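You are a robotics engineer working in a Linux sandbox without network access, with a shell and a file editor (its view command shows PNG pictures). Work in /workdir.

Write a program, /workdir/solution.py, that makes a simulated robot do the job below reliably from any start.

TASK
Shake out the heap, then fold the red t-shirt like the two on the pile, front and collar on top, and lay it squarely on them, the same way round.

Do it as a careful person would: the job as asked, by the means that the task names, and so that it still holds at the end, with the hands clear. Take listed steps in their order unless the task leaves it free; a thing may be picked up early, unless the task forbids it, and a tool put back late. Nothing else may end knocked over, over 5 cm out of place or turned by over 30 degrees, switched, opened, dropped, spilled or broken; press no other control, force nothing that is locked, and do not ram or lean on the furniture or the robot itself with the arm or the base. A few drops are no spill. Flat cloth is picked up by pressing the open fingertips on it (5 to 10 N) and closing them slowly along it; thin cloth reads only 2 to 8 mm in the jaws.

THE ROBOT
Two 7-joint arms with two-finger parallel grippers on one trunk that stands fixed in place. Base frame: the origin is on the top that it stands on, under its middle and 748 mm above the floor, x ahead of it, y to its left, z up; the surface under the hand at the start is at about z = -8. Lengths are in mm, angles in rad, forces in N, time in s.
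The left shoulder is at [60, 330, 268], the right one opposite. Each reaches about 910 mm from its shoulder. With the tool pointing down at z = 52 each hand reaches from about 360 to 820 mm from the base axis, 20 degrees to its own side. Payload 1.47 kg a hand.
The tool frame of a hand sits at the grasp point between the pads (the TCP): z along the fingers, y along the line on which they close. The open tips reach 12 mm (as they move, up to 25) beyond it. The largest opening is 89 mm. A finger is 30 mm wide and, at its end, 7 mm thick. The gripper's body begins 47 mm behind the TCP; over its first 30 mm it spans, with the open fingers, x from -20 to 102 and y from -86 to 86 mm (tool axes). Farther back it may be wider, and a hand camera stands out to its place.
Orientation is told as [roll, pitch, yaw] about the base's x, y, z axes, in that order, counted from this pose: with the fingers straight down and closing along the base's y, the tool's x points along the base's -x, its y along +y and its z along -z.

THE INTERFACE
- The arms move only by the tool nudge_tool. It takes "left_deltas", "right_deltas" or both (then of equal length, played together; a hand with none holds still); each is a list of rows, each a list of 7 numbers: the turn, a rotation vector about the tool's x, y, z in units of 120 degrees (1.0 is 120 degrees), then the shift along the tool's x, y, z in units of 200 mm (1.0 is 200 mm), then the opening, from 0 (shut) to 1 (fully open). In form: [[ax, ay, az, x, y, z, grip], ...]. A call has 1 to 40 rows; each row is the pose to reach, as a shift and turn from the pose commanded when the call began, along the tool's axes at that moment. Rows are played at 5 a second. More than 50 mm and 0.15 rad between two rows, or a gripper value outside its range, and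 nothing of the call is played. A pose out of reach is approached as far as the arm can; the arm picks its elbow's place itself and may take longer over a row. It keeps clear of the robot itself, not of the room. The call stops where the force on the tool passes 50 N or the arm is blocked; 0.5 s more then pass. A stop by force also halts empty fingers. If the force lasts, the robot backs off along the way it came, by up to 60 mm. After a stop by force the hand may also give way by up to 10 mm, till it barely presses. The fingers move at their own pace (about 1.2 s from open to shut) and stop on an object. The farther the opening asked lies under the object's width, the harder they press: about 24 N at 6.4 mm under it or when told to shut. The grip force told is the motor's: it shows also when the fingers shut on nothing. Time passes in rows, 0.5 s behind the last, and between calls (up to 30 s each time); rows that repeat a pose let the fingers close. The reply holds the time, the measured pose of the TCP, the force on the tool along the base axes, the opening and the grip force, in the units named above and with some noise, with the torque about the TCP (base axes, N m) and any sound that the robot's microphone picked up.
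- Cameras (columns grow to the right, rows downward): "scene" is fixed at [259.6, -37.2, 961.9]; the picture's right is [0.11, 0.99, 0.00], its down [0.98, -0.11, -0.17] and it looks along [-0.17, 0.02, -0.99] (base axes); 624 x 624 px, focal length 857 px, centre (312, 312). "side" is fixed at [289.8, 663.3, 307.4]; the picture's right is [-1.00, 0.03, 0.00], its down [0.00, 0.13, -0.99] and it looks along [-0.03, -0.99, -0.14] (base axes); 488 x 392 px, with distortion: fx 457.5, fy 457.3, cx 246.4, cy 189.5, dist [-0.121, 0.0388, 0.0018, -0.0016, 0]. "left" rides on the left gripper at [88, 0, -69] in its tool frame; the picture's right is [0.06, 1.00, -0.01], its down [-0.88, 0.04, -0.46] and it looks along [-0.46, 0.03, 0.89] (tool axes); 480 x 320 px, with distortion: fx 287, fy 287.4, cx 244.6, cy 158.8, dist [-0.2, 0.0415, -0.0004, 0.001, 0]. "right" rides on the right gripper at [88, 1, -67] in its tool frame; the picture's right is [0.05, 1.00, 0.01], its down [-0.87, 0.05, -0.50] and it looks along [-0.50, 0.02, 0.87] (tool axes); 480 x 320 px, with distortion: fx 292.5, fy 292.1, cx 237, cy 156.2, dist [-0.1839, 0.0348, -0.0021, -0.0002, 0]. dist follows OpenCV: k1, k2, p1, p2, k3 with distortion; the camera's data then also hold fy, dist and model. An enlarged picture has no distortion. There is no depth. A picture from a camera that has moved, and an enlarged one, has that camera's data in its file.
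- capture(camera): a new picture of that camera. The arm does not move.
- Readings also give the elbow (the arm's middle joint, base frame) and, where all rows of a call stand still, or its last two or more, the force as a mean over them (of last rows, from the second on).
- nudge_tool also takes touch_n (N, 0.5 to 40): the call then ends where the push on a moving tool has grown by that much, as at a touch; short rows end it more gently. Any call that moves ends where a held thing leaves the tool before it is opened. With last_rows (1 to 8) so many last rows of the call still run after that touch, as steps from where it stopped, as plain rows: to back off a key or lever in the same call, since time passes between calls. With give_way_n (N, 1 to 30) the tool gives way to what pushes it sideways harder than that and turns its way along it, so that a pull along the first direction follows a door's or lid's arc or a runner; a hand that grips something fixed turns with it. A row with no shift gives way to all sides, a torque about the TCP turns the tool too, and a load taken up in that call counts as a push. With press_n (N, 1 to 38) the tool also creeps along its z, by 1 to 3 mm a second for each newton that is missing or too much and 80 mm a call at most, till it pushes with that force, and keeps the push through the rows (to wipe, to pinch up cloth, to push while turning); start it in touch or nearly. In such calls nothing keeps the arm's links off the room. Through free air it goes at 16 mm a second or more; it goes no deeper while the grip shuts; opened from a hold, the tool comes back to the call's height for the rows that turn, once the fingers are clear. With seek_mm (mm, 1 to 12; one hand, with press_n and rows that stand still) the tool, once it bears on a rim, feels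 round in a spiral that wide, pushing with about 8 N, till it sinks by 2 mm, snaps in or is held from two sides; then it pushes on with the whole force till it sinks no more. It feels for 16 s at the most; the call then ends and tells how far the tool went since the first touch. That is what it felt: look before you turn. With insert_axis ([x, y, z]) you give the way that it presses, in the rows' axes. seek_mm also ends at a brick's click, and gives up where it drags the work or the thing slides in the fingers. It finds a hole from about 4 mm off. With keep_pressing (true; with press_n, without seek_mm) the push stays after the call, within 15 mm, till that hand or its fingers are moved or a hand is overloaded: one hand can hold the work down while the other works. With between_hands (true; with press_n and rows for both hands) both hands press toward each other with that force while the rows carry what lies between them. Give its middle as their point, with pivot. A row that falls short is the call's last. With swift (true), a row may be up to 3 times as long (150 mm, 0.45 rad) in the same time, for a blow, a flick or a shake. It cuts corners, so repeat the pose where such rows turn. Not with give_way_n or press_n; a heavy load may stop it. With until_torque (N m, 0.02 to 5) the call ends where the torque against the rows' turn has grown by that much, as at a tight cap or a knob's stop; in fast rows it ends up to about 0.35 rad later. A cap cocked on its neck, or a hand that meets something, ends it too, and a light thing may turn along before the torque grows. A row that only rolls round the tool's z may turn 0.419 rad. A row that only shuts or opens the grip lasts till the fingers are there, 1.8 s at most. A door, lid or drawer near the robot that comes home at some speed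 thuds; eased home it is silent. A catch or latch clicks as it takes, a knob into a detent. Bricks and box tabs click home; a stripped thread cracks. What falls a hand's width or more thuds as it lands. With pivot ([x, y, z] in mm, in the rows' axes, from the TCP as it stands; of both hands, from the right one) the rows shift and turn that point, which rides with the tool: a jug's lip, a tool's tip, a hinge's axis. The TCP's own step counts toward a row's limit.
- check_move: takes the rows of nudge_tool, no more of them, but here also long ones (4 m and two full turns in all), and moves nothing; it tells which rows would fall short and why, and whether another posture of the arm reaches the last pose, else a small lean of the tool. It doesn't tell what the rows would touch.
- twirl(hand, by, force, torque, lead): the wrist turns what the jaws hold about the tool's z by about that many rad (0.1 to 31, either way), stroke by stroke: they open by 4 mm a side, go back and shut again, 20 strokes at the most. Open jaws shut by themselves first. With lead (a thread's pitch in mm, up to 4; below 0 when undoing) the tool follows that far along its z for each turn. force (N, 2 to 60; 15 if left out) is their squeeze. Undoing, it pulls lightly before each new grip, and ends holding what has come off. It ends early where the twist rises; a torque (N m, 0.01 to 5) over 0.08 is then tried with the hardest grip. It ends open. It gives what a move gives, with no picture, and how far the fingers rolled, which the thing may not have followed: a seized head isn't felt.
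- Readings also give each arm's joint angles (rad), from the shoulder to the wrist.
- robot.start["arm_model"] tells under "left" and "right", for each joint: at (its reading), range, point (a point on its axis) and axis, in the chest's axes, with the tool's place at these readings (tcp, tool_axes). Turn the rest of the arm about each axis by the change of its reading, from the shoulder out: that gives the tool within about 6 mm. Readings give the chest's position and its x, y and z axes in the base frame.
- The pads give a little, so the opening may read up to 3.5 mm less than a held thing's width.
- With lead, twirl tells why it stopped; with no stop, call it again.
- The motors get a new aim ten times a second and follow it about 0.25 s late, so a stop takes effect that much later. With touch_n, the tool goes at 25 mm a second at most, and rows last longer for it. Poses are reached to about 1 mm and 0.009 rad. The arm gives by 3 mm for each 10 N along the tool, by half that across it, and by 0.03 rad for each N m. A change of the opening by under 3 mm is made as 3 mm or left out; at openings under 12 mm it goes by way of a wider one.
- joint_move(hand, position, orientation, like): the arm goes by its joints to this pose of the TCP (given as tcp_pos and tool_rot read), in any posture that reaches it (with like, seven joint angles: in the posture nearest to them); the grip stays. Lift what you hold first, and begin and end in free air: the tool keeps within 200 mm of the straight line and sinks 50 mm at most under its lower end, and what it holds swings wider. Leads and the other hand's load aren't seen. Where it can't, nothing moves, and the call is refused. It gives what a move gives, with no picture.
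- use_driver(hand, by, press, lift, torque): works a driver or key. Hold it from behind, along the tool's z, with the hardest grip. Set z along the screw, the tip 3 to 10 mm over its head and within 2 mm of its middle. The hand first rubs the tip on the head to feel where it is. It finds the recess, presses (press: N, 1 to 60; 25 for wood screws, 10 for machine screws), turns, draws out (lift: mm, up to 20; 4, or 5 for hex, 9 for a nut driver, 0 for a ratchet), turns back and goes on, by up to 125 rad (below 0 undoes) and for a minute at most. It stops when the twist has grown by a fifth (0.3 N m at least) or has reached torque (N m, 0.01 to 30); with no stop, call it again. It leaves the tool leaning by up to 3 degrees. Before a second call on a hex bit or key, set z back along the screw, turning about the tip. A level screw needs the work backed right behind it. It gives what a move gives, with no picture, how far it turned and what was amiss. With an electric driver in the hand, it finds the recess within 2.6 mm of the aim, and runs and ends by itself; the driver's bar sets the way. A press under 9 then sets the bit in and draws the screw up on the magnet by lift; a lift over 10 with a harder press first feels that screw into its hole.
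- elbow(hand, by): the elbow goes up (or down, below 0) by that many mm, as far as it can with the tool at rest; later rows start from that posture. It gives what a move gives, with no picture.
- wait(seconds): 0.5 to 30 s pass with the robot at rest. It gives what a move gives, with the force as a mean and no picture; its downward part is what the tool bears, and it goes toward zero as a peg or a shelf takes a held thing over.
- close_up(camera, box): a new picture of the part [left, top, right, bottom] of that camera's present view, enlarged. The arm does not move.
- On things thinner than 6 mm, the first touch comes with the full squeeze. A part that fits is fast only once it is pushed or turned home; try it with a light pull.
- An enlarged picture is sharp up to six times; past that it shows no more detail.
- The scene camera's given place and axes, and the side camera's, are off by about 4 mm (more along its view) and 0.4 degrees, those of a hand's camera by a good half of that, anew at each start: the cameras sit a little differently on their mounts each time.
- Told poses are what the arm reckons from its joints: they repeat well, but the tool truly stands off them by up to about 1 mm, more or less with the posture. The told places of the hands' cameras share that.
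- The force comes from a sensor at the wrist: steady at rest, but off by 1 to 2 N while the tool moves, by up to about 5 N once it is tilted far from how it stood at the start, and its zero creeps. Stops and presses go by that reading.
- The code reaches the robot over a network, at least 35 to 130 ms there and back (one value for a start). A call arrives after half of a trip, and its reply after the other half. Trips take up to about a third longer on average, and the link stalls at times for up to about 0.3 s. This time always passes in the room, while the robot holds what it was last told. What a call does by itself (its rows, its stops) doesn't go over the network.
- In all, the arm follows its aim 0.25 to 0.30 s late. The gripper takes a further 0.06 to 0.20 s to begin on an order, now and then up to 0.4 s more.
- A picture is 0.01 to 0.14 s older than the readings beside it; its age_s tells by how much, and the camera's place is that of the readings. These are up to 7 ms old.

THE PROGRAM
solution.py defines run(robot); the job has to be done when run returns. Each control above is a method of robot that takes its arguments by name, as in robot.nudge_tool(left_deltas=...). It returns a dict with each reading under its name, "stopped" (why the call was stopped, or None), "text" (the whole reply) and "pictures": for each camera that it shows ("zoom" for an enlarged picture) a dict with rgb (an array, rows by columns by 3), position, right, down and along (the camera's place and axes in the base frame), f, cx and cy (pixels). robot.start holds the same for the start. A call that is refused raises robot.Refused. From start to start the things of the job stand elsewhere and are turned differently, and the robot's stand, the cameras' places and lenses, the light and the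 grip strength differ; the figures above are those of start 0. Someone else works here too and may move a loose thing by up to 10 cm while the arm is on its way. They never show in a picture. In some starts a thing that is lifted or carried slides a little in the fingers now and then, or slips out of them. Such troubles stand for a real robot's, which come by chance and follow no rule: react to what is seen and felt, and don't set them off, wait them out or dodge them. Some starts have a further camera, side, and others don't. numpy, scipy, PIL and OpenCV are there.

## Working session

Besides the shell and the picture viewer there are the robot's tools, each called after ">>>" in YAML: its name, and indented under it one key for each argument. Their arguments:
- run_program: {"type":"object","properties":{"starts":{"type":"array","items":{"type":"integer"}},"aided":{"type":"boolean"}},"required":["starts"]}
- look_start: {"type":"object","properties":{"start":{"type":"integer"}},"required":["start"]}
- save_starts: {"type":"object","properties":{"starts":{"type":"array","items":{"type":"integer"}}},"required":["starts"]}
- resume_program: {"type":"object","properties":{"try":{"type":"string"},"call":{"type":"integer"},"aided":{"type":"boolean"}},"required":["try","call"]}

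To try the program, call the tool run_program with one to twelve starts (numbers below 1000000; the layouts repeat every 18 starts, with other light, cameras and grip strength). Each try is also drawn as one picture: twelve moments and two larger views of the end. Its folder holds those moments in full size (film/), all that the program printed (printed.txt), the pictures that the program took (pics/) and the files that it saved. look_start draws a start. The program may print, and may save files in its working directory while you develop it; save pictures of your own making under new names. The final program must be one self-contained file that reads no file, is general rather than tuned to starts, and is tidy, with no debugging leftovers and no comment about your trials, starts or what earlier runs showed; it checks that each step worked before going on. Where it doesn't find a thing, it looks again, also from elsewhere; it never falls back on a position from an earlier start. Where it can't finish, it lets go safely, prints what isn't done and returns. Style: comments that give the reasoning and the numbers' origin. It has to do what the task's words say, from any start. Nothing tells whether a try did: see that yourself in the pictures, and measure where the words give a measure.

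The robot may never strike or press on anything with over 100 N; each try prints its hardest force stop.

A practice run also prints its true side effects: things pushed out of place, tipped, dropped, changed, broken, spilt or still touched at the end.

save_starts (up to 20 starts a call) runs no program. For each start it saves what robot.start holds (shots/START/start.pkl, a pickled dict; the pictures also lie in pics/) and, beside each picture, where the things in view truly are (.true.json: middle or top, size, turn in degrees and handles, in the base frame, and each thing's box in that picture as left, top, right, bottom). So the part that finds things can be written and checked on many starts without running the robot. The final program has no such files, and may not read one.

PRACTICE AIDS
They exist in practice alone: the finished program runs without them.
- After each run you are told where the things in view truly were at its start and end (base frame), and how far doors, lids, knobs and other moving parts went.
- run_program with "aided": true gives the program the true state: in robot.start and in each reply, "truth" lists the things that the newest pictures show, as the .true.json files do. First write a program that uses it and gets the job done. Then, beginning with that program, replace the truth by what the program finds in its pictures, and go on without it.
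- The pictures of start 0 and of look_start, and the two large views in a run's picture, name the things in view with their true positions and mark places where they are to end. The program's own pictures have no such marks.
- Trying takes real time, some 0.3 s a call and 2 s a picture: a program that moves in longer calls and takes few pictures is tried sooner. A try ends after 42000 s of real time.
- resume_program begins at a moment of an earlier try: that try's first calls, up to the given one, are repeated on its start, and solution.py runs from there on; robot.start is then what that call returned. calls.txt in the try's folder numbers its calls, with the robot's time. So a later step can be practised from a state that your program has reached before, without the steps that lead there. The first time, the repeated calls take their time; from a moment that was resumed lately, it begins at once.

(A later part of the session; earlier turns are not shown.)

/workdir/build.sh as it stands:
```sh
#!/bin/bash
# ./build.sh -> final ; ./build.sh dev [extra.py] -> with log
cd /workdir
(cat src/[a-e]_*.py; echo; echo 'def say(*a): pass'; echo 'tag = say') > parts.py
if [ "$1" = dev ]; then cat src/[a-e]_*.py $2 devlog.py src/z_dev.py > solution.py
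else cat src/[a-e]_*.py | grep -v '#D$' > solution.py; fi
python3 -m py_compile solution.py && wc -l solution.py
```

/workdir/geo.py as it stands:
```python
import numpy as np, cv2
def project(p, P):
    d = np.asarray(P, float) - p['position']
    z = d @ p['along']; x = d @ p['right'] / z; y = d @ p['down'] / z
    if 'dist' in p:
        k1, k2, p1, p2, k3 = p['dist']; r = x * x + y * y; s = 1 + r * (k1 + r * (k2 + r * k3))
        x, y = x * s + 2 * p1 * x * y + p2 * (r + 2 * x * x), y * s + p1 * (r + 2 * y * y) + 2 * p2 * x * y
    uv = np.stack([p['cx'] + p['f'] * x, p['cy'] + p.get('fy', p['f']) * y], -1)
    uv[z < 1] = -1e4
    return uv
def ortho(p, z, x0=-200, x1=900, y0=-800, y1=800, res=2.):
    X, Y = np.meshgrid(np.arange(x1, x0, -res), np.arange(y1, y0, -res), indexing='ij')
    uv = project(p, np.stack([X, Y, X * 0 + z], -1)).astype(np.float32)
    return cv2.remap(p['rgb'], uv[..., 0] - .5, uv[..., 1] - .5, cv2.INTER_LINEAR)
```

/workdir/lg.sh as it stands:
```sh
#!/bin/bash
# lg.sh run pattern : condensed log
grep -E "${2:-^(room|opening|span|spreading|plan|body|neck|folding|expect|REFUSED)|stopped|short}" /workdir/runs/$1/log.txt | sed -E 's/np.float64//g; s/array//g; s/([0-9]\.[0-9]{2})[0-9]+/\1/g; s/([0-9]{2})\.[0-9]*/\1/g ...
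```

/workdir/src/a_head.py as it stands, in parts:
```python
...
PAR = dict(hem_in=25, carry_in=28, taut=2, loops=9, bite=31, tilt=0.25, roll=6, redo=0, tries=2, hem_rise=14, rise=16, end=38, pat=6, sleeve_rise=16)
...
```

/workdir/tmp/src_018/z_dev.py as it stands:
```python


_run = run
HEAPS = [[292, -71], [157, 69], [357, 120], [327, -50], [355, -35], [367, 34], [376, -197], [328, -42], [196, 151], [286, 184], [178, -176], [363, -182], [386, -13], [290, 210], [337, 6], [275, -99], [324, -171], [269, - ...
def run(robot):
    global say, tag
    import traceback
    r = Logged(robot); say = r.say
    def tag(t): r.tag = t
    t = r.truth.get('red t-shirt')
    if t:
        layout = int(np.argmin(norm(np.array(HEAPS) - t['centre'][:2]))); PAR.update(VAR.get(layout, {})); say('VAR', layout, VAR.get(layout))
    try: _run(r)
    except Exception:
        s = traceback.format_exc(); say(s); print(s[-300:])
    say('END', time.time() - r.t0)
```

```bash
cd /workdir && tail -c +28900 src/e_job.py; cat src/z_dev.py devlog.py; cat t4.py rooms.py; cat fake2.py | head -80
```

```text
f(pile.up))).round(), 'over', round(overhang(body)), 'rough', round(body.roughness, 1), face_up)  #D
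        if abs(edges).max() > 25:
            return "its edges are not on the pile's"
        if overhang(body) > 15:
            return "a part of it sticks out"
        return None if face_up else "its collar does not show"

    def unstack(self):
        room, hands = self.room, self.hands
        tag('unstack')  #D
        packet = folded_body(self.see(room.pile_top + 10 - room.level, 500), room.pile.up)
        plan = hands.pinch(packet.outline, *plan_unstacking(packet, room))
        hands.follow(plan, 1, 3, 40)
        self.lay(plan, 3)

    def work(self):
        """Gives what is amiss with the shirt on the pile at the end, if anything."""
        self.get_bearings()
        for tries_left in reversed(range(PAR['tries'])):
            try:
                body, pull = self.spread()
                self.fold(body.up, pull)
                self.persist(self.stack, body.up)
            except Setback as setback:
                print(f"Starting over: {setback}.")
                self.hands.let_go()
                continue
            tag('fin0'); self.see(self.room.pile_top + 10 - self.room.level, 500)  #D
            self.hands.pat(self.room.pile)
            fault = self.inspect()
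            fault = fault or (PAR['redo'] and tries_left and 'forced')  #D
            if not fault or not tries_left:
                return fault
            print(f"Starting over: {fault}.")
            try:
                self.persist(self.unstack)
            except Setback:
                self.hands.let_go()
                return fault
        raise Impossible("the shirt could not be folded")


def run(robot):
    job = Job(robot)
    try:
        fault = job.work()
        print(f"The shirt is on the pile, but {fault}." if fault else "The red shirt lies folded on the pile.")
    except (Impossible, Setback, robot.Refused) as reason:
        job.hands.let_go()
        print(f"The red shirt is not folded and on the pile: {reason}.")


_run = run
def run(robot):
    global say, tag
    import traceback
    r = Logged(robot); say = r.say
    def tag(t): r.tag = t
    rng = np.random.default_rng(int(abs(sum(robot.start['left_tcp_pos'])) * 10))
    pick = {k: v[rng.integers(len(v))] for k, v in VAR.items()}
    PAR.update(pick); say('VAR', pick)
    try: _run(r)
    except Exception:
        s = traceback.format_exc(); say(s); print(s[-300:])
    say('END', time.time() - r.t0)
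import time, pickle, sys
KEYS = [[317.5, 43.1, 369.3], [318.6, 35.2, 369.7], [530.5, 82.3, 351.5], [318.6, 32.6, 369.6], [388.0, 49.8, 293.1], [378.1, 100.6, 350.2], [383.2, 79.9, 311.7], [387.5, 56.4, 282.2], [383.7, 73.4, 337.6], [446.0, 124.6, 270.8], [317.5, 43.7, 369.5], [376.6, 109.9, 342.5]]
def variant(robot): return int(np.argmin(np.linalg.norm(np.array(KEYS) - robot.start['left_tcp_pos'], axis=1)))
class Logged:
    def __init__(s, robot):
        s.r = robot; s.start = robot.start; s.Refused = robot.Refused; s.t0 = time.time(); s.f = open('log.txt', 'w'); s.pics = []; s.tag = ''
        s.truth = {t['name']: t for t in robot.start.get('truth', [])}
        np.set_printoptions(precision=2, suppress=True, linewidth=200)
    def say(s, *a): print(*a, file=s.f, flush=True)
    def __getattr__(s, name):
        def call(**kw):
            f = sys._getframe(1); who = []
            while f and f.f_code.co_name != 'run': who.append(f.f_code.co_name); f = f.f_back
            who = '<'.join(w for w in who if w not in ('play', 'move', '<genexpr>', '<lambda>'))[:40]
            try: l = getattr(s.r, name)(**kw)
            except s.Refused as e:
                s.say('REFUSED', name, who, e); raise
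            s.truth.update({t['name']: t for t in l.get('truth', [])})
            if name == 'check_move': s.say('   check', who, l['text'][:260])
            elif l.get('pictures'):
                p = dict(next(iter(l['pictures'].values()))); p['tag'] = s.tag + '_' + kw['camera'] + ('Z' if name == 'close_up' else ''); p['truth'] = dict(s.truth); p['who'] = who
                t = s.truth.get('red t-shirt', {})
                s.say('   pic', len(s.pics), p['tag'], who, {k: t[k] for k in ('own_corners', 'neck', 'lies_open', 'top_z') if k in t})
                s.pics.append(p); pickle.dump(s.pics, open('pics.pkl', 'wb'))
            else:
                hs = [h for h in HANDS if h + '_deltas' in kw or kw.get('hand') == h]
                s.say(f"[{time.time()-s.t0:.0f}s t={l['t']:.1f}] {who}", (l['stopped'] or '')[:100], *[f"| {h[0]} {np.round(l[h+'_tcp_pos']).astype(int)} F{l[h+'_force']} w{l[h+'_gripper_width']} el{np.round(l[h+'_elbow']).astype(int)} j7 {l[h+'_joint angles'][6]:.1f}" for h in hs], *[x[:200] for x in l['text'].split('\n') if 'short' in x])
            return l
        return call
from data import *; from parts import *; import time,sys; from mont import mont
from multiprocessing import Pool
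np.set_printoptions(precision=0,suppress=True,linewidth=200)
RO=pickle.load(open('tmp/rooms.pkl','rb'))
def f(n):
    t=time.time(); r=RO[n]; c,st=plan_stacking(r); s=f'{n} stack {c:.0f} {np.array(st[0])} {st[1:]}'
    p=D[n]['heapZ'] if n in D else OLD[9][0]; g=Grid(HEAPS[n],330); o=Outline(g,red_cloth(*g.view(p,ZT[n]+4),1.)); G=corner_pairs(o,[])[0]
    c,(a,up)=plan_opening(G,416,320,430,r)
    s+=f' | open {c:.0f} {a} {np.degrees(angle_of(up)):.0f} {time.time()-t:.0f}s'
    G=[Grip(a+25*up+k*143*left_of(up),-up,24,8) for k in (1,-1)]
    c,pl,tr=plan_spreading(G,False,320,430,st,r)
    s+=f' | spread {c:.0f} (lay {best_cost(tr,r):.0f} fold {np.array([f(pl) for f in folding_costs(320,430,st,r)])} margin {r.margin(figure(SHIRT_SHAPE,*pl,320,430)).min():.0f}) {pl[0]} {np.degrees(angle_of(pl[1])):.0f} {time.time()-t:.0f}s'
    print(s,flush=True)
    P=[D[n]['survey_left'],D[n]['survey_right']] if n in D else OLD[9][:2]; g=Grid((380,0),(420,660),3.2); X=g.places(); A,B=(g.view(p,0)[0] for p in P)
    im=np.where(X[...,1:]>0,A,B); m=r.margin(X)<0; im[m]=im[m]*.5+[0,30,110]; im[...,1]=np.maximum(im[...,1],r.grid.read(r.heights,X)*.9); im=im.astype(np.uint8)
    cv2.polylines(im,[((figure(SHIRT_SHAPE,*pl,320,430)-g.origin)/g.cell)[:,::-1].astype(np.int32)],True,(255,255,255)); im=im[::-1,::-1,::-1].copy(); cv2.putText(im,str(n),(3,14),0,.5,(255,255,255),1); return im
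if __name__=='__main__': cv2.imwrite('tmp/a.png',mont(Pool(2).map(f,[int(a) for a in sys.argv[1:]] or range(18),1),4))
# rebuild Room objects from logged runs -> tmp/rooms.pkl (by layout)
import pickle,glob,sys,numpy as np
from parts import *; from data import ZT,PILES
def room_of(d):
    n=int(d.split('start')[1].split('_')[0])%18; P=pickle.load(open(d+'/pics.pkl','rb')); r=Room(); r.survey([p for p in P if 'overviews' in p['who']][:3])
    p=[p for p in P if p['who'].startswith('enlarge<pile')][0]; r.set_pile(find_pile(p,ZT[n]+27,PILES[n]),ZT[n]+35); r.level=ZT[n]
    S=[p for p in P if p['who'].startswith('enlarge<shirt')]
    return r,S
def outline_of(p,z):
    ray=p['along']+(240-p['cx'])/p['f']*p['right']+(160-p['cy'])/p['f']*p['down']; c=p['position']+ray*(z-p['position'][2])/ray[2]
    g=Grid(c[:2],350); return Outline(g,red_cloth(*g.view(p,z),1.))
# dry run for python errors: reaches every row, replays outlines
import pickle,sys,numpy as np,time
from scipy.spatial.transform import Rotation as Rot
import parts as P; from parts import *; from data import D; from fake import Fake
np.set_printoptions(precision=1,suppress=True,linewidth=220)
class F2(Fake):
    def nudge_tool(s,**kw):
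        l=Fake.nudge_tool(s,**kw); l['stopped']=None
        for h in HANDS:
            a=Arms.__new__(Arms); a.reading=l; l[h+'_joint angles']=list(arm_shape(h,a.measured(h,40))[1])
        if kw.get('touch_n')==3:
            l['stopped']='touch'; h=[h for h in HANDS if h+'_deltas' in kw][0]; l[h+'_tcp_pos'][2]=-3.3+tip_reach(40)
        return l
    def joint_move(s,hand,position,orientation,like):
        l=dict(s.l); l[hand+'_tcp_pos']=position; l[hand+'_tool_rot']=orientation; l[hand+'_joint angles']=like; l['stopped']=None; s.l=l; return l
    def elbow(s,**k): print('elbow'); return s.l
    def capture(s,camera):
        s.n=getattr(s,'n',0)+1
        return {'pictures':{camera:s.start['pictures'][camera] if s.n<3 or camera=='side' else D[3]['survey_'+camera]}}
    def close_up(s,camera,box): return {'pictures':{'zoom':D[3]['pileZ']}}
st=pickle.load(open('shots/3/start.pkl','rb'))
pics={p['tag']:p for p in pickle.load(open('runs/009_start39/pics.pkl','rb'))}
seq=[D[3]['heapZ']]+[pics[k] for k in ('laid1_rightZ','laid2_rightZ','laid2_rightZ','laid2_rightZ','sides_rightZ','half_rightZ','final_leftZ','final_leftZ')]
def see(self,thickness=4,height=650):
    self.eyes.look(self.place,height); k=len(seq); o=self.eyes.red_in(seq.pop(0),thickness-3,Grid([360,50],450))
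    if k==5: o=Outline(o.grid,o.mask&(o.grid.places()[...,1]>-150))
    self.place=o.middle; return o
P.strip_widths=lambda r:np.array([180.,186]); Job.see=see; P.drift=lambda *a:np.zeros(2); P.say=lambda *a: print(*[x for x in a if not isinstance(x,dict)])
ce=Eyes.collar_error; Eyes.collar_error=lambda s:(ce(s),(14,12))[1]
t=time.time(); run(F2(st,[])); print(time.time()-t)
```

```bash
cd /workdir && cat > var.py <<'E'
VAR = dict(hem_rise=[14], rise=[16], pat=[6])
PAR.update(tries=1, loops=5)
E
./build.sh dev var.py && cp -r src tmp/src_020
```

```text
1883 solution.py
```

>>> run_program:
  starts: [324,325,326,330,331,332,333,334,335,336,338,341]
  aided: true

```text
start 324: the program ran to its end; ended at 330 s after 163 calls; force stops 0; side effects: none; picture: runs/020_start324/film.png
truly, at the start (base frame, mm): red t-shirt middle [292.0, -71.0, 24.0], its own corners (two of the hem, then the upper outer ends) [[213.0, -69.0, -6.0], [286.0, -67.0, -6.0], [333.0, -174.0, -7.0], [244.0, 10.0, -7.0]], the middle of its top edge [374.0, -101.0, -3.0], 21% lying open; red banana plug middle [291.0, -321.0, -2.0], turned -57.0 degrees; red banana plug middle [386.0, -384.0, -2.0], turned -71.0 degrees; red patch lead middle [261.0, -406.0, -5.0]; blue banana plug middle [309.0, -474.0, -2.0], turned -50.0 degrees; blue banana plug middle [390.0, -551.0, -2.0], turned -64.0 degrees; blue patch lead middle [271.0, -569.0, -5.0]; folded yellow t-shirt middle [295.0, 369.0, 22.0]
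truly, at the end (base frame, mm): red t-shirt middle [294.0, 361.0, 35.0], its own corners (two of the hem, then the upper outer ends) [[266.0, 473.0, 35.0], [349.0, 423.0, 33.0], [355.0, 371.0, 33.0], [291.0, 392.0, 33.0]], the middle of its top edge [370.0, 453.0, 34.0], 28% lying open; folded yellow t-shirt middle [295.0, 368.0, 17.0]; folded blue t-shirt middle [293.0, 377.0, 0.0]; blue banana plug middle [309.0, -474.0, -2.0], turned -50.0 degrees; blue patch lead middle [271.0, -569.0, -5.0]; red patch lead middle [261.0, -406.0, -5.0]; blue banana plug middle [390.0, -551.0, -2.0], turned -64.0 degrees; red banana plug middle [386.0, -384.0, -2.0], turned -71.0 degrees; red banana plug middle [291.0, -321.0, -2.0], turned -57.0 degrees
truly, parts that move: door bolt slides from 0 (shut) to 40 (open) mm: 0 at the start, 0 to 0 on the way, 0 at the end
edges [12.  2. 10.  9.] size 187 234 turn 3.0 over 11 rough 10.3 True
The red shirt lies folded on the pile.

start 325: the program ran to its end; ended at 332 s after 179 calls; force stops 0; side effects: none; picture: runs/020_start325/film.png
truly, at the start (base frame, mm): red t-shirt middle [157.0, 69.0, 32.0], its own corners (two of the hem, then the upper outer ends) [[237.0, 67.0, 1.0], [164.0, 65.0, 1.0], [116.0, 171.0, 1.0], [206.0, -13.0, 1.0]], the middle of its top edge [76.0, 98.0, 5.0], 21% lying open; red patch lead middle [259.0, 418.0, 3.0]; folded yellow t-shirt middle [368.0, -347.0, 30.0]; red banana plug middle [192.0, 395.0, 6.0], turned 136.0 degrees; blue patch lead middle [331.0, 503.0, 2.0]; folded blue t-shirt middle [363.0, -354.0, 10.0]; blue banana plug middle [229.0, 478.0, 6.0], turned 87.0 degrees; red banana plug middle [150.0, 412.0, 6.0], turned 101.0 degrees; blue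 banana plug middle [238.0, 518.0, 6.0], turned 88.0 degrees
truly, at the end (base frame, mm): red t-shirt middle [384.0, -348.0, 44.0], its own corners (two of the hem, then the upper outer ends) [[294.0, -395.0, 41.0], [334.0, -328.0, 32.0], [357.0, -320.0, 34.0], [365.0, -334.0, 58.0]], the middle of its top edge [268.0, -365.0, 42.0], 26% lying open; folded yellow t-shirt middle [369.0, -347.0, 23.0]; folded blue t-shirt middle [363.0, -354.0, 7.0]; red patch lead middle [259.0, 418.0, 3.0]; red banana plug middle [192.0, 395.0, 6.0], turned 136.0 degrees; red banana plug middle [150.0, 412.0, 6.0], turned 101.0 degrees
truly, parts that move: door bolt slides from 0 (shut) to 40 (open) mm: 0 at the start, 0 to 0 on the way, 0 at the end
edges [9. 6. 8. 3.] size 177 226 turn 6.0 over 4 rough 7.2 True
The red shirt lies folded on the pile.

start 326: the program ran to its end; ended at 309 s after 171 calls; force stops 0; side effects: none; picture: runs/020_start326/film.png
truly, at the start (base frame, mm): red t-shirt middle [357.0, 120.0, 24.0], its own corners (two of the hem, then the upper outer ends) [[278.0, 116.0, -7.0], [351.0, 123.0, -7.0], [406.0, 20.0, -7.0], [303.0, 197.0, -7.0]], the middle of its top edge [441.0, 96.0, -3.0], 20% lying open; folded yellow t-shirt middle [318.0, 461.0, 22.0]; folded blue t-shirt middle [322.0, 468.0, 2.0]; red banana plug middle [415.0, -271.0, -2.0], turned -101.0 degrees; red banana plug middle [344.0, -275.0, -2.0], turned -22.0 degrees; red patch lead middle [299.0, -292.0, -6.0]
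truly, at the end (base frame, mm): red t-shirt middle [305.0, 447.0, 36.0], its own corners (two of the hem, then the upper outer ends) [[393.0, 508.0, 31.0], [402.0, 452.0, 34.0], [323.0, 416.0, 38.0], [311.0, 499.0, 36.0]], the middle of its top edge [411.0, 462.0, 33.0], 24% lying open; folded yellow t-shirt middle [317.0, 460.0, 17.0]; folded blue t-shirt middle [322.0, 468.0, 0.0]; blue patch lead middle [244.0, -396.0, -5.0]
truly, parts that move: door bolt slides from 0 (shut) to 40 (open) mm: 0 at the start, 0 to 0 on the way, 0 at the end
edges [ -2.   6. -16.   5.] size 165 216 turn 1.0 over 4 rough 5.9 True
The red shirt lies folded on the pile.

start 330: the program ran to its end; ended at 350 s after 169 calls; force stops 0; side effects: none; picture: runs/020_start330/film.png
truly, at the start (base frame, mm): red t-shirt middle [376.0, -197.0, 27.0], its own corners (two of the hem, then the upper outer ends) [[300.0, -175.0, -3.0], [371.0, -192.0, -3.0], [390.0, -307.0, -3.0], [349.0, -107.0, -3.0]], the middle of its top edge [447.0, -247.0, 1.0], 21% lying open; red banana plug middle [383.0, -487.0, 2.0], turned -104.0 degrees; red banana plug middle [397.0, -528.0, 1.0], turned -96.0 degrees; red patch lead middle [293.0, -496.0, -2.0]; blue banana plug middle [274.0, -571.0, 1.0], turned -36.0 degrees; blue banana plug middle [366.0, -643.0, 2.0], turned -50.0 degrees; folded yellow t-shirt middle [263.0, 139.0, 26.0]; folded blue t-shirt middle [269.0, 133.0, 6.0]; blue patch lead middle [253.0, -676.0, -2.0]; wiring chart middle [590.0, -827.0, 128.0], turned -95.0 degrees
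truly, at the end (base frame, mm): red t-shirt middle [265.0, 162.0, 38.0], its own corners (two of the hem, then the upper outer ends) [[310.0, 89.0, 31.0], [202.0, 71.0, 30.0], [216.0, 118.0, 41.0], [295.0, 148.0, 42.0]], the middle of its top edge [267.0, 47.0, 37.0], 26% lying open; folded yellow t-shirt middle [264.0, 142.0, 19.0]; folded blue t-shirt middle [270.0, 134.0, 3.0]; red patch lead middle [293.0, -496.0, -2.0]; blue banana plug middle [274.0, -571.0, 1.0], turned -36.0 degrees; red banana plug middle [383.0, -487.0, 2.0], turned -104.0 degrees; red banana plug middle [397.0, -528.0, 1.0], turned -96.0 degrees; blue patch lead middle [253.0, -676.0, -2.0]; blue banana plug middle [366.0, -643.0, 2.0], turned -50.0 degrees
truly, parts that move: door bolt slides from 0 (shut) to 40 (open) mm: 0 at the start, 0 to 0 on the way, 0 at the end
edges [-1. 26. 11.  1.] size 172 228 turn 4.0 over 13 rough 12.3 True
The shirt is on the pile, but its edges are not on the pile's.

start 331: the program ran to its end; ended at 331 s after 169 calls; force stops 0; side effects: none; picture: runs/020_start331/film.png
truly, at the start (base frame, mm): red t-shirt middle [328.0, -42.0, 29.0], its own corners (two of the hem, then the upper outer ends) [[251.0, -61.0, -1.0], [321.0, -40.0, -1.0], [394.0, -131.0, -2.0], [260.0, 24.0, -2.0]], the middle of its top edge [415.0, -50.0, 2.0], 20% lying open; red banana plug middle [389.0, -391.0, 3.0], turned -101.0 degrees; folded yellow t-shirt middle [294.0, 311.0, 27.0]; red banana plug middle [356.0, -409.0, 3.0], turned -77.0 degrees; folded blue t-shirt middle [299.0, 318.0, 7.0]; red patch lead middle [277.0, -391.0, 0.0]; blue banana plug middle [405.0, -465.0, 3.0], turned -75.0 degrees; blue banana plug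 middle [413.0, -526.0, 3.0], turned -112.0 degrees; blue patch lead middle [315.0, -512.0, 0.0]
truly, at the end (base frame, mm): red t-shirt middle [267.0, 304.0, 39.0], its own corners (two of the hem, then the upper outer ends) [[356.0, 354.0, 35.0], [373.0, 275.0, 38.0], [283.0, 323.0, 34.0], [296.0, 264.0, 38.0]], the middle of its top edge [381.0, 314.0, 38.0], 25% lying open; folded yellow t-shirt middle [293.0, 312.0, 21.0]; folded blue t-shirt middle [299.0, 318.0, 5.0]; blue patch lead middle [315.0, -512.0, 0.0]; red patch lead middle [277.0, -391.0, 0.0]; red banana plug middle [356.0, -409.0, 3.0], turned -77.0 degrees; red banana plug middle [389.0, -391.0, 3.0], turned -101.0 degrees
edges [-7. 22. -4.  3.] size 171 226 turn 1.0 over 7 rough 7.5 True
The red shirt lies folded on the pile.

start 332: the program ran to its end; ended at 328 s after 166 calls; force stops 0; side effects: none; picture: runs/020_start332/film.png
truly, at the start (base frame, mm): red t-shirt middle [196.0, 151.0, 24.0], its own corners (two of the hem, then the upper outer ends) [[275.0, 144.0, -6.0], [203.0, 147.0, -6.0], [161.0, 256.0, -7.0], [240.0, 67.0, -7.0]], the middle of its top edge [117.0, 185.0, -3.0], 21% lying open; red patch lead middle [234.0, 505.0, -5.0]; red banana plug middle [177.0, 461.0, -2.0], turned 87.0 degrees; blue banana plug middle [169.0, 585.0, -2.0], turned 115.0 degrees; blue patch lead middle [221.0, 651.0, -5.0]; folded yellow t-shirt middle [286.0, -213.0, 22.0]; red banana plug middle [115.0, 490.0, -2.0], turned 111.0 degrees; folded blue t-shirt middle [280.0, -219.0, 2.0]
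truly, at the end (base frame, mm): red t-shirt middle [471.0, 61.0, 1.0], its own corners (two of the hem, then the upper outer ends) [[400.0, 121.0, 9.0], [517.0, 309.0, 0.0], [386.0, 30.0, 9.0], [322.0, -94.0, 9.0]], the middle of its top edge [573.0, -107.0, -6.0], 50% lying open; folded yellow t-shirt middle [286.0, -213.0, 22.0]; folded blue t-shirt middle [280.0, -219.0, 2.0]
The red shirt is not folded and on the pile: the shirt would not lie flat.

start 333: the program ran to its end; ended at 25 s after 22 calls; force stops 0; side effects: none; picture: runs/020_start333/film.png
truly, at the start (base frame, mm): red t-shirt middle [286.0, 184.0, 29.0], its own corners (two of the hem, then the upper outer ends) [[365.0, 176.0, -1.0], [292.0, 180.0, -1.0], [253.0, 290.0, -2.0], [328.0, 100.0, -2.0]], the middle of its top edge [207.0, 220.0, 3.0], 21% lying open; red patch lead middle [288.0, 514.0, 0.0]; red banana plug middle [235.0, 588.0, 3.0], turned 56.0 degrees; red banana plug middle [167.0, 520.0, 3.0], turned 80.0 degrees; blue patch lead middle [329.0, 673.0, 0.0]; blue banana plug middle [247.0, 658.0, 3.0], turned 81.0 degrees; blue banana plug middle [218.0, 677.0, 3.0], turned 94.0 degrees; folded yellow t-shirt middle [177.0, -125.0, 27.0]
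truly, at the end (base frame, mm): red t-shirt middle [286.0, 184.0, 29.0], its own corners (two of the hem, then the upper outer ends) [[365.0, 176.0, -1.0], [292.0, 180.0, -1.0], [253.0, 290.0, -2.0], [328.0, 100.0, -2.0]], the middle of its top edge [207.0, 220.0, 3.0], 21% lying open
The red shirt is not folded and on the pile: an arm fell short.

start 334: the program ran to its end; ended at 26 s after 20 calls; force stops 0; side effects: none; picture: runs/020_start334/film.png
truly, at the start (base frame, mm): red t-shirt middle [178.0, -176.0, 28.0], its own corners (two of the hem, then the upper outer ends) [[102.0, -198.0, -3.0], [171.0, -174.0, -3.0], [249.0, -261.0, -3.0], [107.0, -113.0, -3.0]], the middle of its top edge [265.0, -179.0, 1.0], 20% lying open; blue banana plug middle [271.0, -560.0, 2.0], turned -40.0 degrees; red banana plug middle [262.0, -413.0, 2.0], turned -72.0 degrees; blue banana plug middle [216.0, -597.0, 2.0], turned -20.0 degrees; red banana plug middle [194.0, -545.0, 2.0], turned -102.0 degrees; wiring chart middle [560.0, -751.0, 129.0], turned -83.0 degrees; blue patch lead middle [183.0, -646.0, -1.0]; red patch lead middle [140.0, -463.0, -1.0]; folded yellow t-shirt middle [156.0, 158.0, 26.0]; folded blue t-shirt middle [161.0, 165.0, 6.0]
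truly, at the end (base frame, mm): red t-shirt middle [178.0, -176.0, 28.0], its own corners (two of the hem, then the upper outer ends) [[102.0, -198.0, -3.0], [171.0, -174.0, -3.0], [249.0, -261.0, -3.0], [107.0, -113.0, -3.0]], the middle of its top edge [265.0, -179.0, 1.0], 20% lying open
The red shirt is not folded and on the pile: an arm fell short.

start 335: the program ran to its end; ended at 384 s after 195 calls; force stops 0; side effects: none; picture: runs/020_start335/film.png
truly, at the start (base frame, mm): red t-shirt middle [363.0, -182.0, 27.0], its own corners (two of the hem, then the upper outer ends) [[285.0, -192.0, -3.0], [357.0, -179.0, -3.0], [419.0, -278.0, -3.0], [304.0, -109.0, -3.0]], the middle of its top edge [448.0, -200.0, 1.0], 20% lying open; blue banana plug middle [358.0, -558.0, 1.0], turned -80.0 degrees; red banana plug middle [318.0, -507.0, 1.0], turned -82.0 degrees; red banana plug middle [322.0, -450.0, 1.0], turned -88.0 degrees; blue banana plug middle [340.0, -622.0, 1.0], turned -87.0 degrees; blue patch lead middle [251.0, -594.0, -2.0]; red patch lead middle [222.0, -485.0, -2.0]; folded yellow t-shirt middle [269.0, 92.0, 25.0]; folded blue t-shirt middle [275.0, 98.0, 5.0]; wiring chart middle [594.0, -816.0, 128.0], turned -92.0 degrees
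truly, at the end (base frame, mm): red t-shirt middle [249.0, 92.0, 38.0], its own corners (two of the hem, then the upper outer ends) [[342.0, 122.0, 35.0], [331.0, 67.0, 34.0], [302.0, 83.0, 37.0], [306.0, 142.0, 40.0]], the middle of its top edge [370.0, 75.0, 38.0], 27% lying open; folded yellow t-shirt middle [268.0, 93.0, 20.0]; folded blue t-shirt middle [275.0, 98.0, 3.0]; red patch lead middle [221.0, -485.0, -2.0]; red banana plug middle [320.0, -454.0, 1.0], turned -91.0 degrees
Trying again: a pinch came up empty.
edges [ 6. 15.  2.  5.] size 176 236 turn -0.0 over 9 rough 7.5 True
The red shirt lies folded on the pile.

start 336: the program ran to its end; ended at 302 s after 168 calls; force stops 0; side effects: none; picture: runs/020_start336/film.png
truly, at the start (base frame, mm): red t-shirt middle [386.0, -13.0, 25.0], its own corners (two of the hem, then the upper outer ends) [[308.0, -27.0, -6.0], [379.0, -10.0, -6.0], [447.0, -105.0, -6.0], [323.0, 57.0, -6.0]], the middle of its top edge [472.0, -26.0, -2.0], 21% lying open; folded yellow t-shirt middle [376.0, 313.0, 23.0]; folded blue t-shirt middle [376.0, 321.0, 3.0]; red banana plug middle [460.0, -278.0, -1.0], turned -84.0 degrees; red patch lead middle [369.0, -323.0, -4.0]; red banana plug middle [471.0, -330.0, -1.0], turned -75.0 degrees
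truly, at the end (base frame, mm): red t-shirt middle [356.0, 299.0, 35.0], its own corners (two of the hem, then the upper outer ends) [[411.0, 388.0, 36.0], [452.0, 328.0, 35.0], [398.0, 288.0, 31.0], [349.0, 306.0, 28.0]], the middle of its top edge [437.0, 370.0, 34.0], 27% lying open; folded yellow t-shirt middle [375.0, 312.0, 17.0]; folded blue t-shirt middle [376.0, 321.0, 1.0]
truly, parts that move: door bolt slides from 0 (shut) to 40 (open) mm: 0 at the start, 0 to 0 on the way, 0 at the end
edges [-3. 15.  5. -2.] size 178 228 turn 2.0 over 6 rough 6.1 True
The red shirt lies folded on the pile.

start 338: the program ran to its end; ended at 343 s after 164 calls; force stops 0; side effects: none; picture: runs/020_start338/film.png
truly, at the start (base frame, mm): red t-shirt middle [337.0, 6.0, 22.0], its own corners (two of the hem, then the upper outer ends) [[259.0, -6.0, -8.0], [330.0, 9.0, -8.0], [395.0, -89.0, -8.0], [276.0, 78.0, -8.0]], the middle of its top edge [423.0, -10.0, -4.0], 21% lying open; folded yellow t-shirt middle [317.0, 232.0, 20.0]; folded blue t-shirt middle [317.0, 240.0, 0.0]; red banana plug middle [322.0, -315.0, -4.0], turned -82.0 degrees; red banana plug middle [303.0, -403.0, -4.0], turned -90.0 degrees; red patch lead middle [215.0, -359.0, -7.0]
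truly, at the end (base frame, mm): red t-shirt middle [301.0, 218.0, 32.0], its own corners (two of the hem, then the upper outer ends) [[346.0, 339.0, 40.0], [391.0, 279.0, 35.0], [294.0, 278.0, 26.0], [309.0, 204.0, 32.0]], the middle of its top edge [383.0, 279.0, 37.0], 26% lying open; folded yellow t-shirt middle [315.0, 232.0, 13.0]; blue banana plug middle [284.0, -491.0, -4.0], turned -97.0 degrees; folded blue t-shirt middle [317.0, 241.0, -2.0]; blue patch lead middle [182.0, -509.0, -7.0]; red banana plug middle [303.0, -403.0, -4.0], turned -91.0 degrees; red patch lead middle [214.0, -356.0, -7.0]
edges [-12.  11.   3.   5.] size 177 212 turn 0.0 over 6 rough 7.8 True
The red shirt lies folded on the pile.

start 341: the program ran to its end; ended at 338 s after 170 calls; force stops 0; side effects: none; picture: runs/020_start341/film.png
truly, at the start (base frame, mm): red t-shirt middle [269.0, -62.0, 24.0], its own corners (two of the hem, then the upper outer ends) [[190.0, -56.0, -7.0], [263.0, -58.0, -7.0], [305.0, -167.0, -7.0], [225.0, 21.0, -7.0]], the middle of its top edge [350.0, -96.0, -3.0], 21% lying open; folded yellow t-shirt middle [341.0, 252.0, 22.0]; folded blue t-shirt middle [349.0, 249.0, 2.0]; red banana plug middle [352.0, -381.0, -2.0], turned -56.0 degrees; red banana plug middle [300.0, -354.0, -2.0], turned -80.0 degrees; red patch lead middle [242.0, -414.0, -5.0]; blue banana plug middle [300.0, -481.0, -2.0], turned -70.0 degrees; blue banana plug middle [304.0, -545.0, -2.0], turned -52.0 degrees
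truly, at the end (base frame, mm): red t-shirt middle [333.0, 273.0, 35.0], its own corners (two of the hem, then the upper outer ends) [[424.0, 204.0, 31.0], [342.0, 186.0, 23.0], [304.0, 218.0, 45.0], [376.0, 277.0, 34.0]], the middle of its top edge [376.0, 174.0, 33.0], 25% lying open; folded yellow t-shirt middle [340.0, 254.0, 16.0]; blue banana plug middle [300.0, -481.0, -2.0], turned -70.0 degrees; folded blue t-shirt middle [349.0, 250.0, 0.0]; blue patch lead middle [210.0, -543.0, -5.0]; blue banana plug middle [304.0, -545.0, -2.0], turned -52.0 degrees; red patch lead middle [244.0, -414.0, -5.0]; red banana plug middle [351.0, -381.0, -2.0], turned -55.0 degrees; red banana plug middle [303.0, -350.0, -2.0], turned -76.0 degrees
edges [-8. 12. -0. -5.] size 171 222 turn 2.0 over 5 rough 5.2 True
The red shirt lies folded on the pile.
```

```bash
cd /workdir && cat fin.py && python3 fin.py '020_*' 330 5 final; ./lg.sh 020_start333 | tail -8; ./lg.sh 020_start334 | tail -8
```

```text
# fin.py RUNGLOBS [w] [cols] [tags]: packet/final views turned collar-up, with the pile's outline
import sys,pickle,glob,cv2,numpy as np
from parts import *; from mont import mont
w=int(sys.argv[2]) if len(sys.argv)>2 else 320; cols=int(sys.argv[3]) if len(sys.argv)>3 else 4
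tags=(sys.argv[4] if len(sys.argv)>4 else 'final').split(',')
ims=[]
for d in sorted(sum((glob.glob(f'runs/{g}') for g in sys.argv[1].split(',')),[]),key=lambda d:(d[:8],int(d.split('start')[1].split('_')[0]))):
    P=pickle.load(open(d+'/pics.pkl','rb')); L=[l for l in open(d+'/log.txt') if l.startswith('room')]
    if not L: continue
    t=L[0].replace('[',' ').replace(']',' ').split(); lev=float(t[1]); mid=np.array([float(t[4]),float(t[5])]); top=float(t[9])
    pp=[p for p in P if p['who'].startswith('enlarge<pile')][-1]; pile=find_pile(pp,top-8,mid)
    for tg in tags:
        Q=[p for p in P if p['who'].startswith('enlarge<shirt') and p['tag'].startswith(tg)]
        pass
    for tg,p in [(tg,p) for p in P for tg in tags if p['who'].startswith('enlarge<shirt') and p['tag'].startswith(tg)]:
        if tg.startswith('fin'): g=Grid(pile.outline.middle,150,300/(w-1),-pile.up); z=top+10
        else:
            z=lev+8; ray=p['along']+(240-p['cx'])/p['f']*p['right']+(160-p['cy'])/p['f']*p['down']; c=(p['position']+ray*(z-p['position'][2])/ray[2])[:2]
            h=150 if tg=='packet' else 260
            up=[l for l in open(d+'/log.txt') if l.startswith('expect')][-1].replace('[',' ').replace(']',' ').split(); up=unit(np.array([float(up[6]),float(up[7])]))
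            g=Grid(c,h,2*h/(w-1),-up)
        im=g.view(p,z)[0]; im=np.ascontiguousarray(np.clip(im*min(2,235/np.percentile(im[w//3:2*w//3,w//3:2*w//3,0],90)),0,255).astype(np.uint8)[:,:,::-1]); im=cv2.resize(im,(w,w))
        if tg.startswith('fin'): cv2.polylines(im,[(((pile.outline.edge-g.origin)@g.axes.T/g.cell)[:,::-1]).round().astype(np.int32)],True,(0,255,0),1)
        cv2.putText(im,d.split('start')[1]+' '+tg,(3,14),0,.5,(255,255,255),1); ims.append(im)
cv2.imwrite('tmp/a.png',mont(ims,cols))
REFUSED joint_move swing<reach<look<pile<get_bearings<work it found no way there; nothing moved
REFUSED joint_move swing<reach<look<pile<get_bearings<work it found no way there; nothing moved
REFUSED joint_move swing<reach<look<pile<get_bearings<work it found no way there; nothing moved
REFUSED joint_move swing<reach<look<pile<get_bearings<work it found no way there; nothing moved
REFUSED joint_move swing<reach<look<pile<get_bearings<work it found no way there; nothing moved
[19s t=20] reach<look<pile<get_bearings<work | r [ 60 122 409] F[0.0,0.0,0.1] w88 el[ 57 -311 565] j7 -0.4 right hand out of reach,approached as far as the arm can: row 8 row 8: the arm would meet the other arm; short by 23 mm and
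[20s t=21] reach<look<pile<get_bearings<work | r [ 60 121 409] F[0.0,-0.1,0.1] w88 el[ 57 -311 565] j7 -0.4 right hand out of reach,approached as far as the arm can: row 1 row 1: the arm would meet the other arm; short by 22 mm an
[20s t=22] reach<look<pile<get_bearings<work | r [ 60 121 409] F[0.1,0.0,0.1] w88 el[ 57 -311 565] j7 -0.4 right hand out of reach,approached as far as the arm can: row 1 row 1: the arm would meet the other arm; short by 61 mm and
REFUSED joint_move swing<reach<look<pile<get_bearings<work it found no way there; nothing moved
REFUSED joint_move swing<reach<look<pile<get_bearings<work it found no way there; nothing moved
REFUSED joint_move swing<reach<look<pile<get_bearings<work it found no way there; nothing moved
REFUSED joint_move swing<reach<look<pile<get_bearings<work it found no way there; nothing moved
[19s t=21] reach<look<pile<get_bearings<work | l [ 65 -110 413] F[-0.1,0.4,0.6] w88 el[ 66 292 563] j7 -0.5 left hand out of reach,approached as far as the arm can: row 8 row 8: the arm would meet the other arm; short by 11 mm and
[20s t=22] reach<look<pile<get_bearings<work | l [ 65 -110 413] F[-0.1,0.4,0.5] w88 el[ 66 292 563] j7 -0.5 left hand out of reach,approached as far as the arm can: row 1 row 1: the arm would meet the other arm; short by 45 mm and
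```

View /workdir/tmp/a.png

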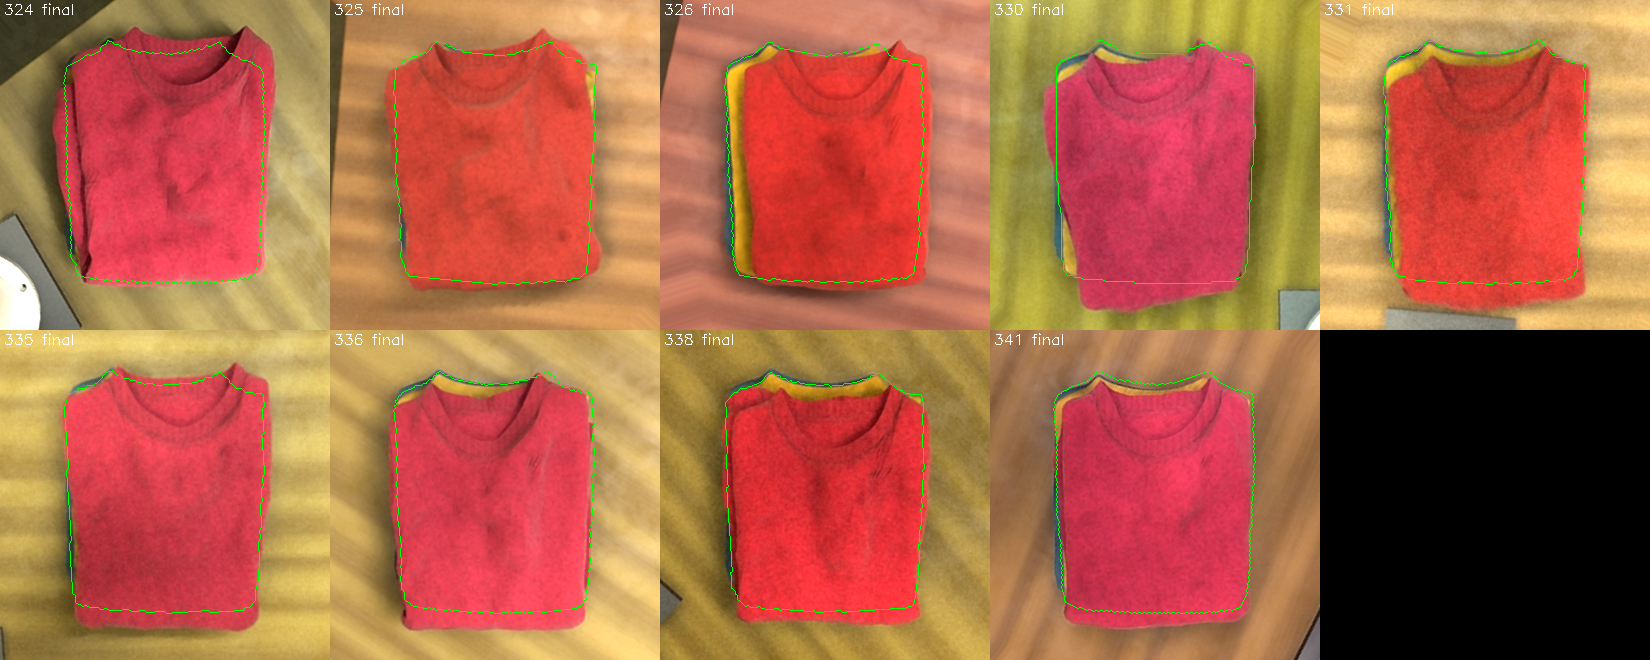

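```bash
cd /workdir && ./lg.sh 020_start333 . 170 | head -24; ./lg.sh 020_start332 'body|opening|spreading|neckline|folding|room|plan' 250; python3 st.py '020_start332' 330 4
```

```text
VAR {'hem_rise': 14,'rise': 16,'pat': 6}
 pic 0 _left capture<__init__<__init__ {'own_corners': [[365,176,-1.0],[292,180,-1.0],[253,290,-2.0],[328,100,-2.0]],'neck': [207,220,3.0],'lies_open': 0.21,'top_z': 109}
 pic 1 _right capture<__init__<__init__ {'own_corners': [[365,176,-1.0],[292,180,-1.0],[253,290,-2.0],[328,100,-2.0]],'neck': [207,220,3.0],'lies_open': 0.21,'top_z': 109
 route left [1740,1743,1743,1743,1746]
[3s t=3.0] swing<reach<overviews<get_bearings<work | l [268 210 601] F[-0.3,-0.2,0.2] w88 el[-27 462 520] j7 0.8
 route right [1740,1743,1743,1746,3238]
[6s t=7.4] swing<reach<overviews<get_bearings<work | r [ 277 -218 589] F[0.2,0.2,0.2] w88 el[ -31 -481 508] j7 0.8
 pic 2 _left capture<overviews<get_bearings<work {'own_corners': [[365,176,-1.0],[292,180,-1.0],[253,290,-2.0],[328,100,-2.0]],'neck': [207,220,3.0],'lies_open': 0.21,'to
 pic 3 _right capture<overviews<get_bearings<work {'own_corners': [[365,176,-1.0],[292,180,-1.0],[253,290,-2.0],[328,100,-2.0]],'neck': [207,220,3.0],'lies_open': 0.21,'t
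 route left [6,6,7,9,9]
[11s t=10] swing<reach<look<pile<get_bearings<work | l [242 500 404] F[-0.1,-0.2,-0.1] w88 el[ -4 275 553] j7 0.0
 route right [23965,23968,23968,23968,23971]
REFUSED joint_move swing<reach<look<pile<get_bearings<work it found no way there; nothing moved
[12s t=12] swing<reach<look<pile<get_bearings<work | r [ 194 -121 404] F[0.4,-0.3,0.1] w88 el[ 11 -398 554] j7 -0.0
REFUSED joint_move swing<reach<look<pile<get_bearings<work it found no way there; nothing moved
[13s t=13] swing<reach<look<pile<get_bearings<work | r [ 194 -121 405] F[0.0,-0.1,0.2] w88 el[ 11 -399 553] j7 -0.0
REFUSED joint_move swing<reach<look<pile<get_bearings<work it found no way there; nothing moved
[15s t=15] swing<reach<look<pile<get_bearings<work | r [ 309 -331 404] F[0.2,-0.2,0.0] w88 el[ -24 -330 554] j7 -0.0
REFUSED joint_move swing<reach<look<pile<get_bearings<work it found no way there; nothing moved
[16s t=17] swing<reach<look<pile<get_bearings<work | r [ 194 -121 405] F[-0.1,0.0,0.0] w88 el[ 10 -399 553] j7 -0.0
[17s t=18] swing<reach<look<pile<get_bearings<work | r [ 194 -121 405] F[0.0,0.1,0.1] w88 el[ 10 -399 553] j7 -0.0
REFUSED joint_move swing<reach<look<pile<get_bearings<work it found no way there; nothing moved
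[19s t=20] reach<look<pile<get_bearings<work | r [ 60 122 409] F[0.0,0.0,0.1] w88 el[ 57 -311 565] j7 -0.4 right hand out of reach,approached as far as the arm can: row 8
[20s t=21] reach<look<pile<get_bearings<work | r [ 60 121 409] F[0.0,-0.1,0.1] w88 el[ 57 -311 565] j7 -0.4 right hand out of reach,approached as far as the arm can: row 
room -7.70 584 pile [ 288 -213 ] 173 178 217 29 stacking 15 61,-61,14,0,40
body None False False
opening 625 [248,150 ],[1.,0.] 176
opening 627 [238,180 ],[1.,0.] 167
opening 1280 [248,90 ],[1.,0.] 161
opening 6118 [231,252],[ 0.34,-0.94] 166
opening 1281 [248,90 ],[1.,0.] 156
opening 9.15 [248,150 ],[1.,0.] 139
plan 8 {'left': [[223,235,-7.7,2.84,0.43,-0.14,42],[534,358,-1.7,2.69,0.27,-0.13,0.0]],'right': [[246,64,-7.7,3.58,0.0,0.0,42],[534,-58,-1.7,3.44,0.0,0.0,0.0]]}
opening 5.53 [172,100 ],[1.,0.] 332
body None False False
opening 29 [218,100 ],[1.,0.] 391
plan 4 {'left': [[453,328,-7.7,3.4,-0.0,-0.0,42],[504,308,-1.7,3.59,0.0,0.0,0.0]],'right': [[375,-89,-7.7,2.61,0.0,-0.0,42],[504,-108,-1.7,2.8,0.0,0.0,0.0]]}
opening 4.68 [230,100 ],[1.,0.] 454
body None False False
opening 29 [218,100 ],[1.,0.] 408
plan 4 {'left': [[502,323,-7.7,3.24,-0.0,-0.0,42],[504,308,-1.7,3.6,0.0,0.0,0.0]],'right': [[345,-83,-7.7,5.03,0.0,-0.0,42],[504,-108,-1.7,5.39,0.0,0.0,0.0]]}
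opening 4.70 [238,90 ],[1.,0.] 486
body None False False
opening 31 [218,100 ],[1.,0.] 381
plan 7 {'left': [[485,310,-7.7,2.6,0.13,-0.08,42],[504,308,-1.7,2.83,0.29,-0.09,0.0]],'right': [[375,-85,-7.7,5.21,0.0,-0.0,42],[504,-108,-1.7,5.44,0.0,0.0,0.0]]}
opening 4.86 [228,100 ],[1.,0.] 447
body None False False
opening 5.97 [218,100 ],[1.,0.] 400
plan 6 {'left': [[535,302,-7.7,2.72,0.14,-0.06,42],[504,308,-1.7,2.68,0.13,-0.07,0.0]],'right': [[558,-124,-7.7,4.12,0.08,0.12,42],[504,-108,-1.7,4.08,0.09,0.12,0.0]]}
opening 4.86 [232,90 ],[1.,0.] 462
body None False False
opening 30 [218,100 ],[1.,0.] 354
plan 5 {'left': [[478,300,-7.7,3.21,0.15,0.01,42],[504,308,-1.7,3.41,0.14,0.04,0.0]],'right': [[395,-77,-7.7,2.36,0.0,-0.0,42],[504,-108,-1.7,2.57,0.0,0.0,0.0]]}
opening 4.37 [214,100 ],[1.,0.] 405
```

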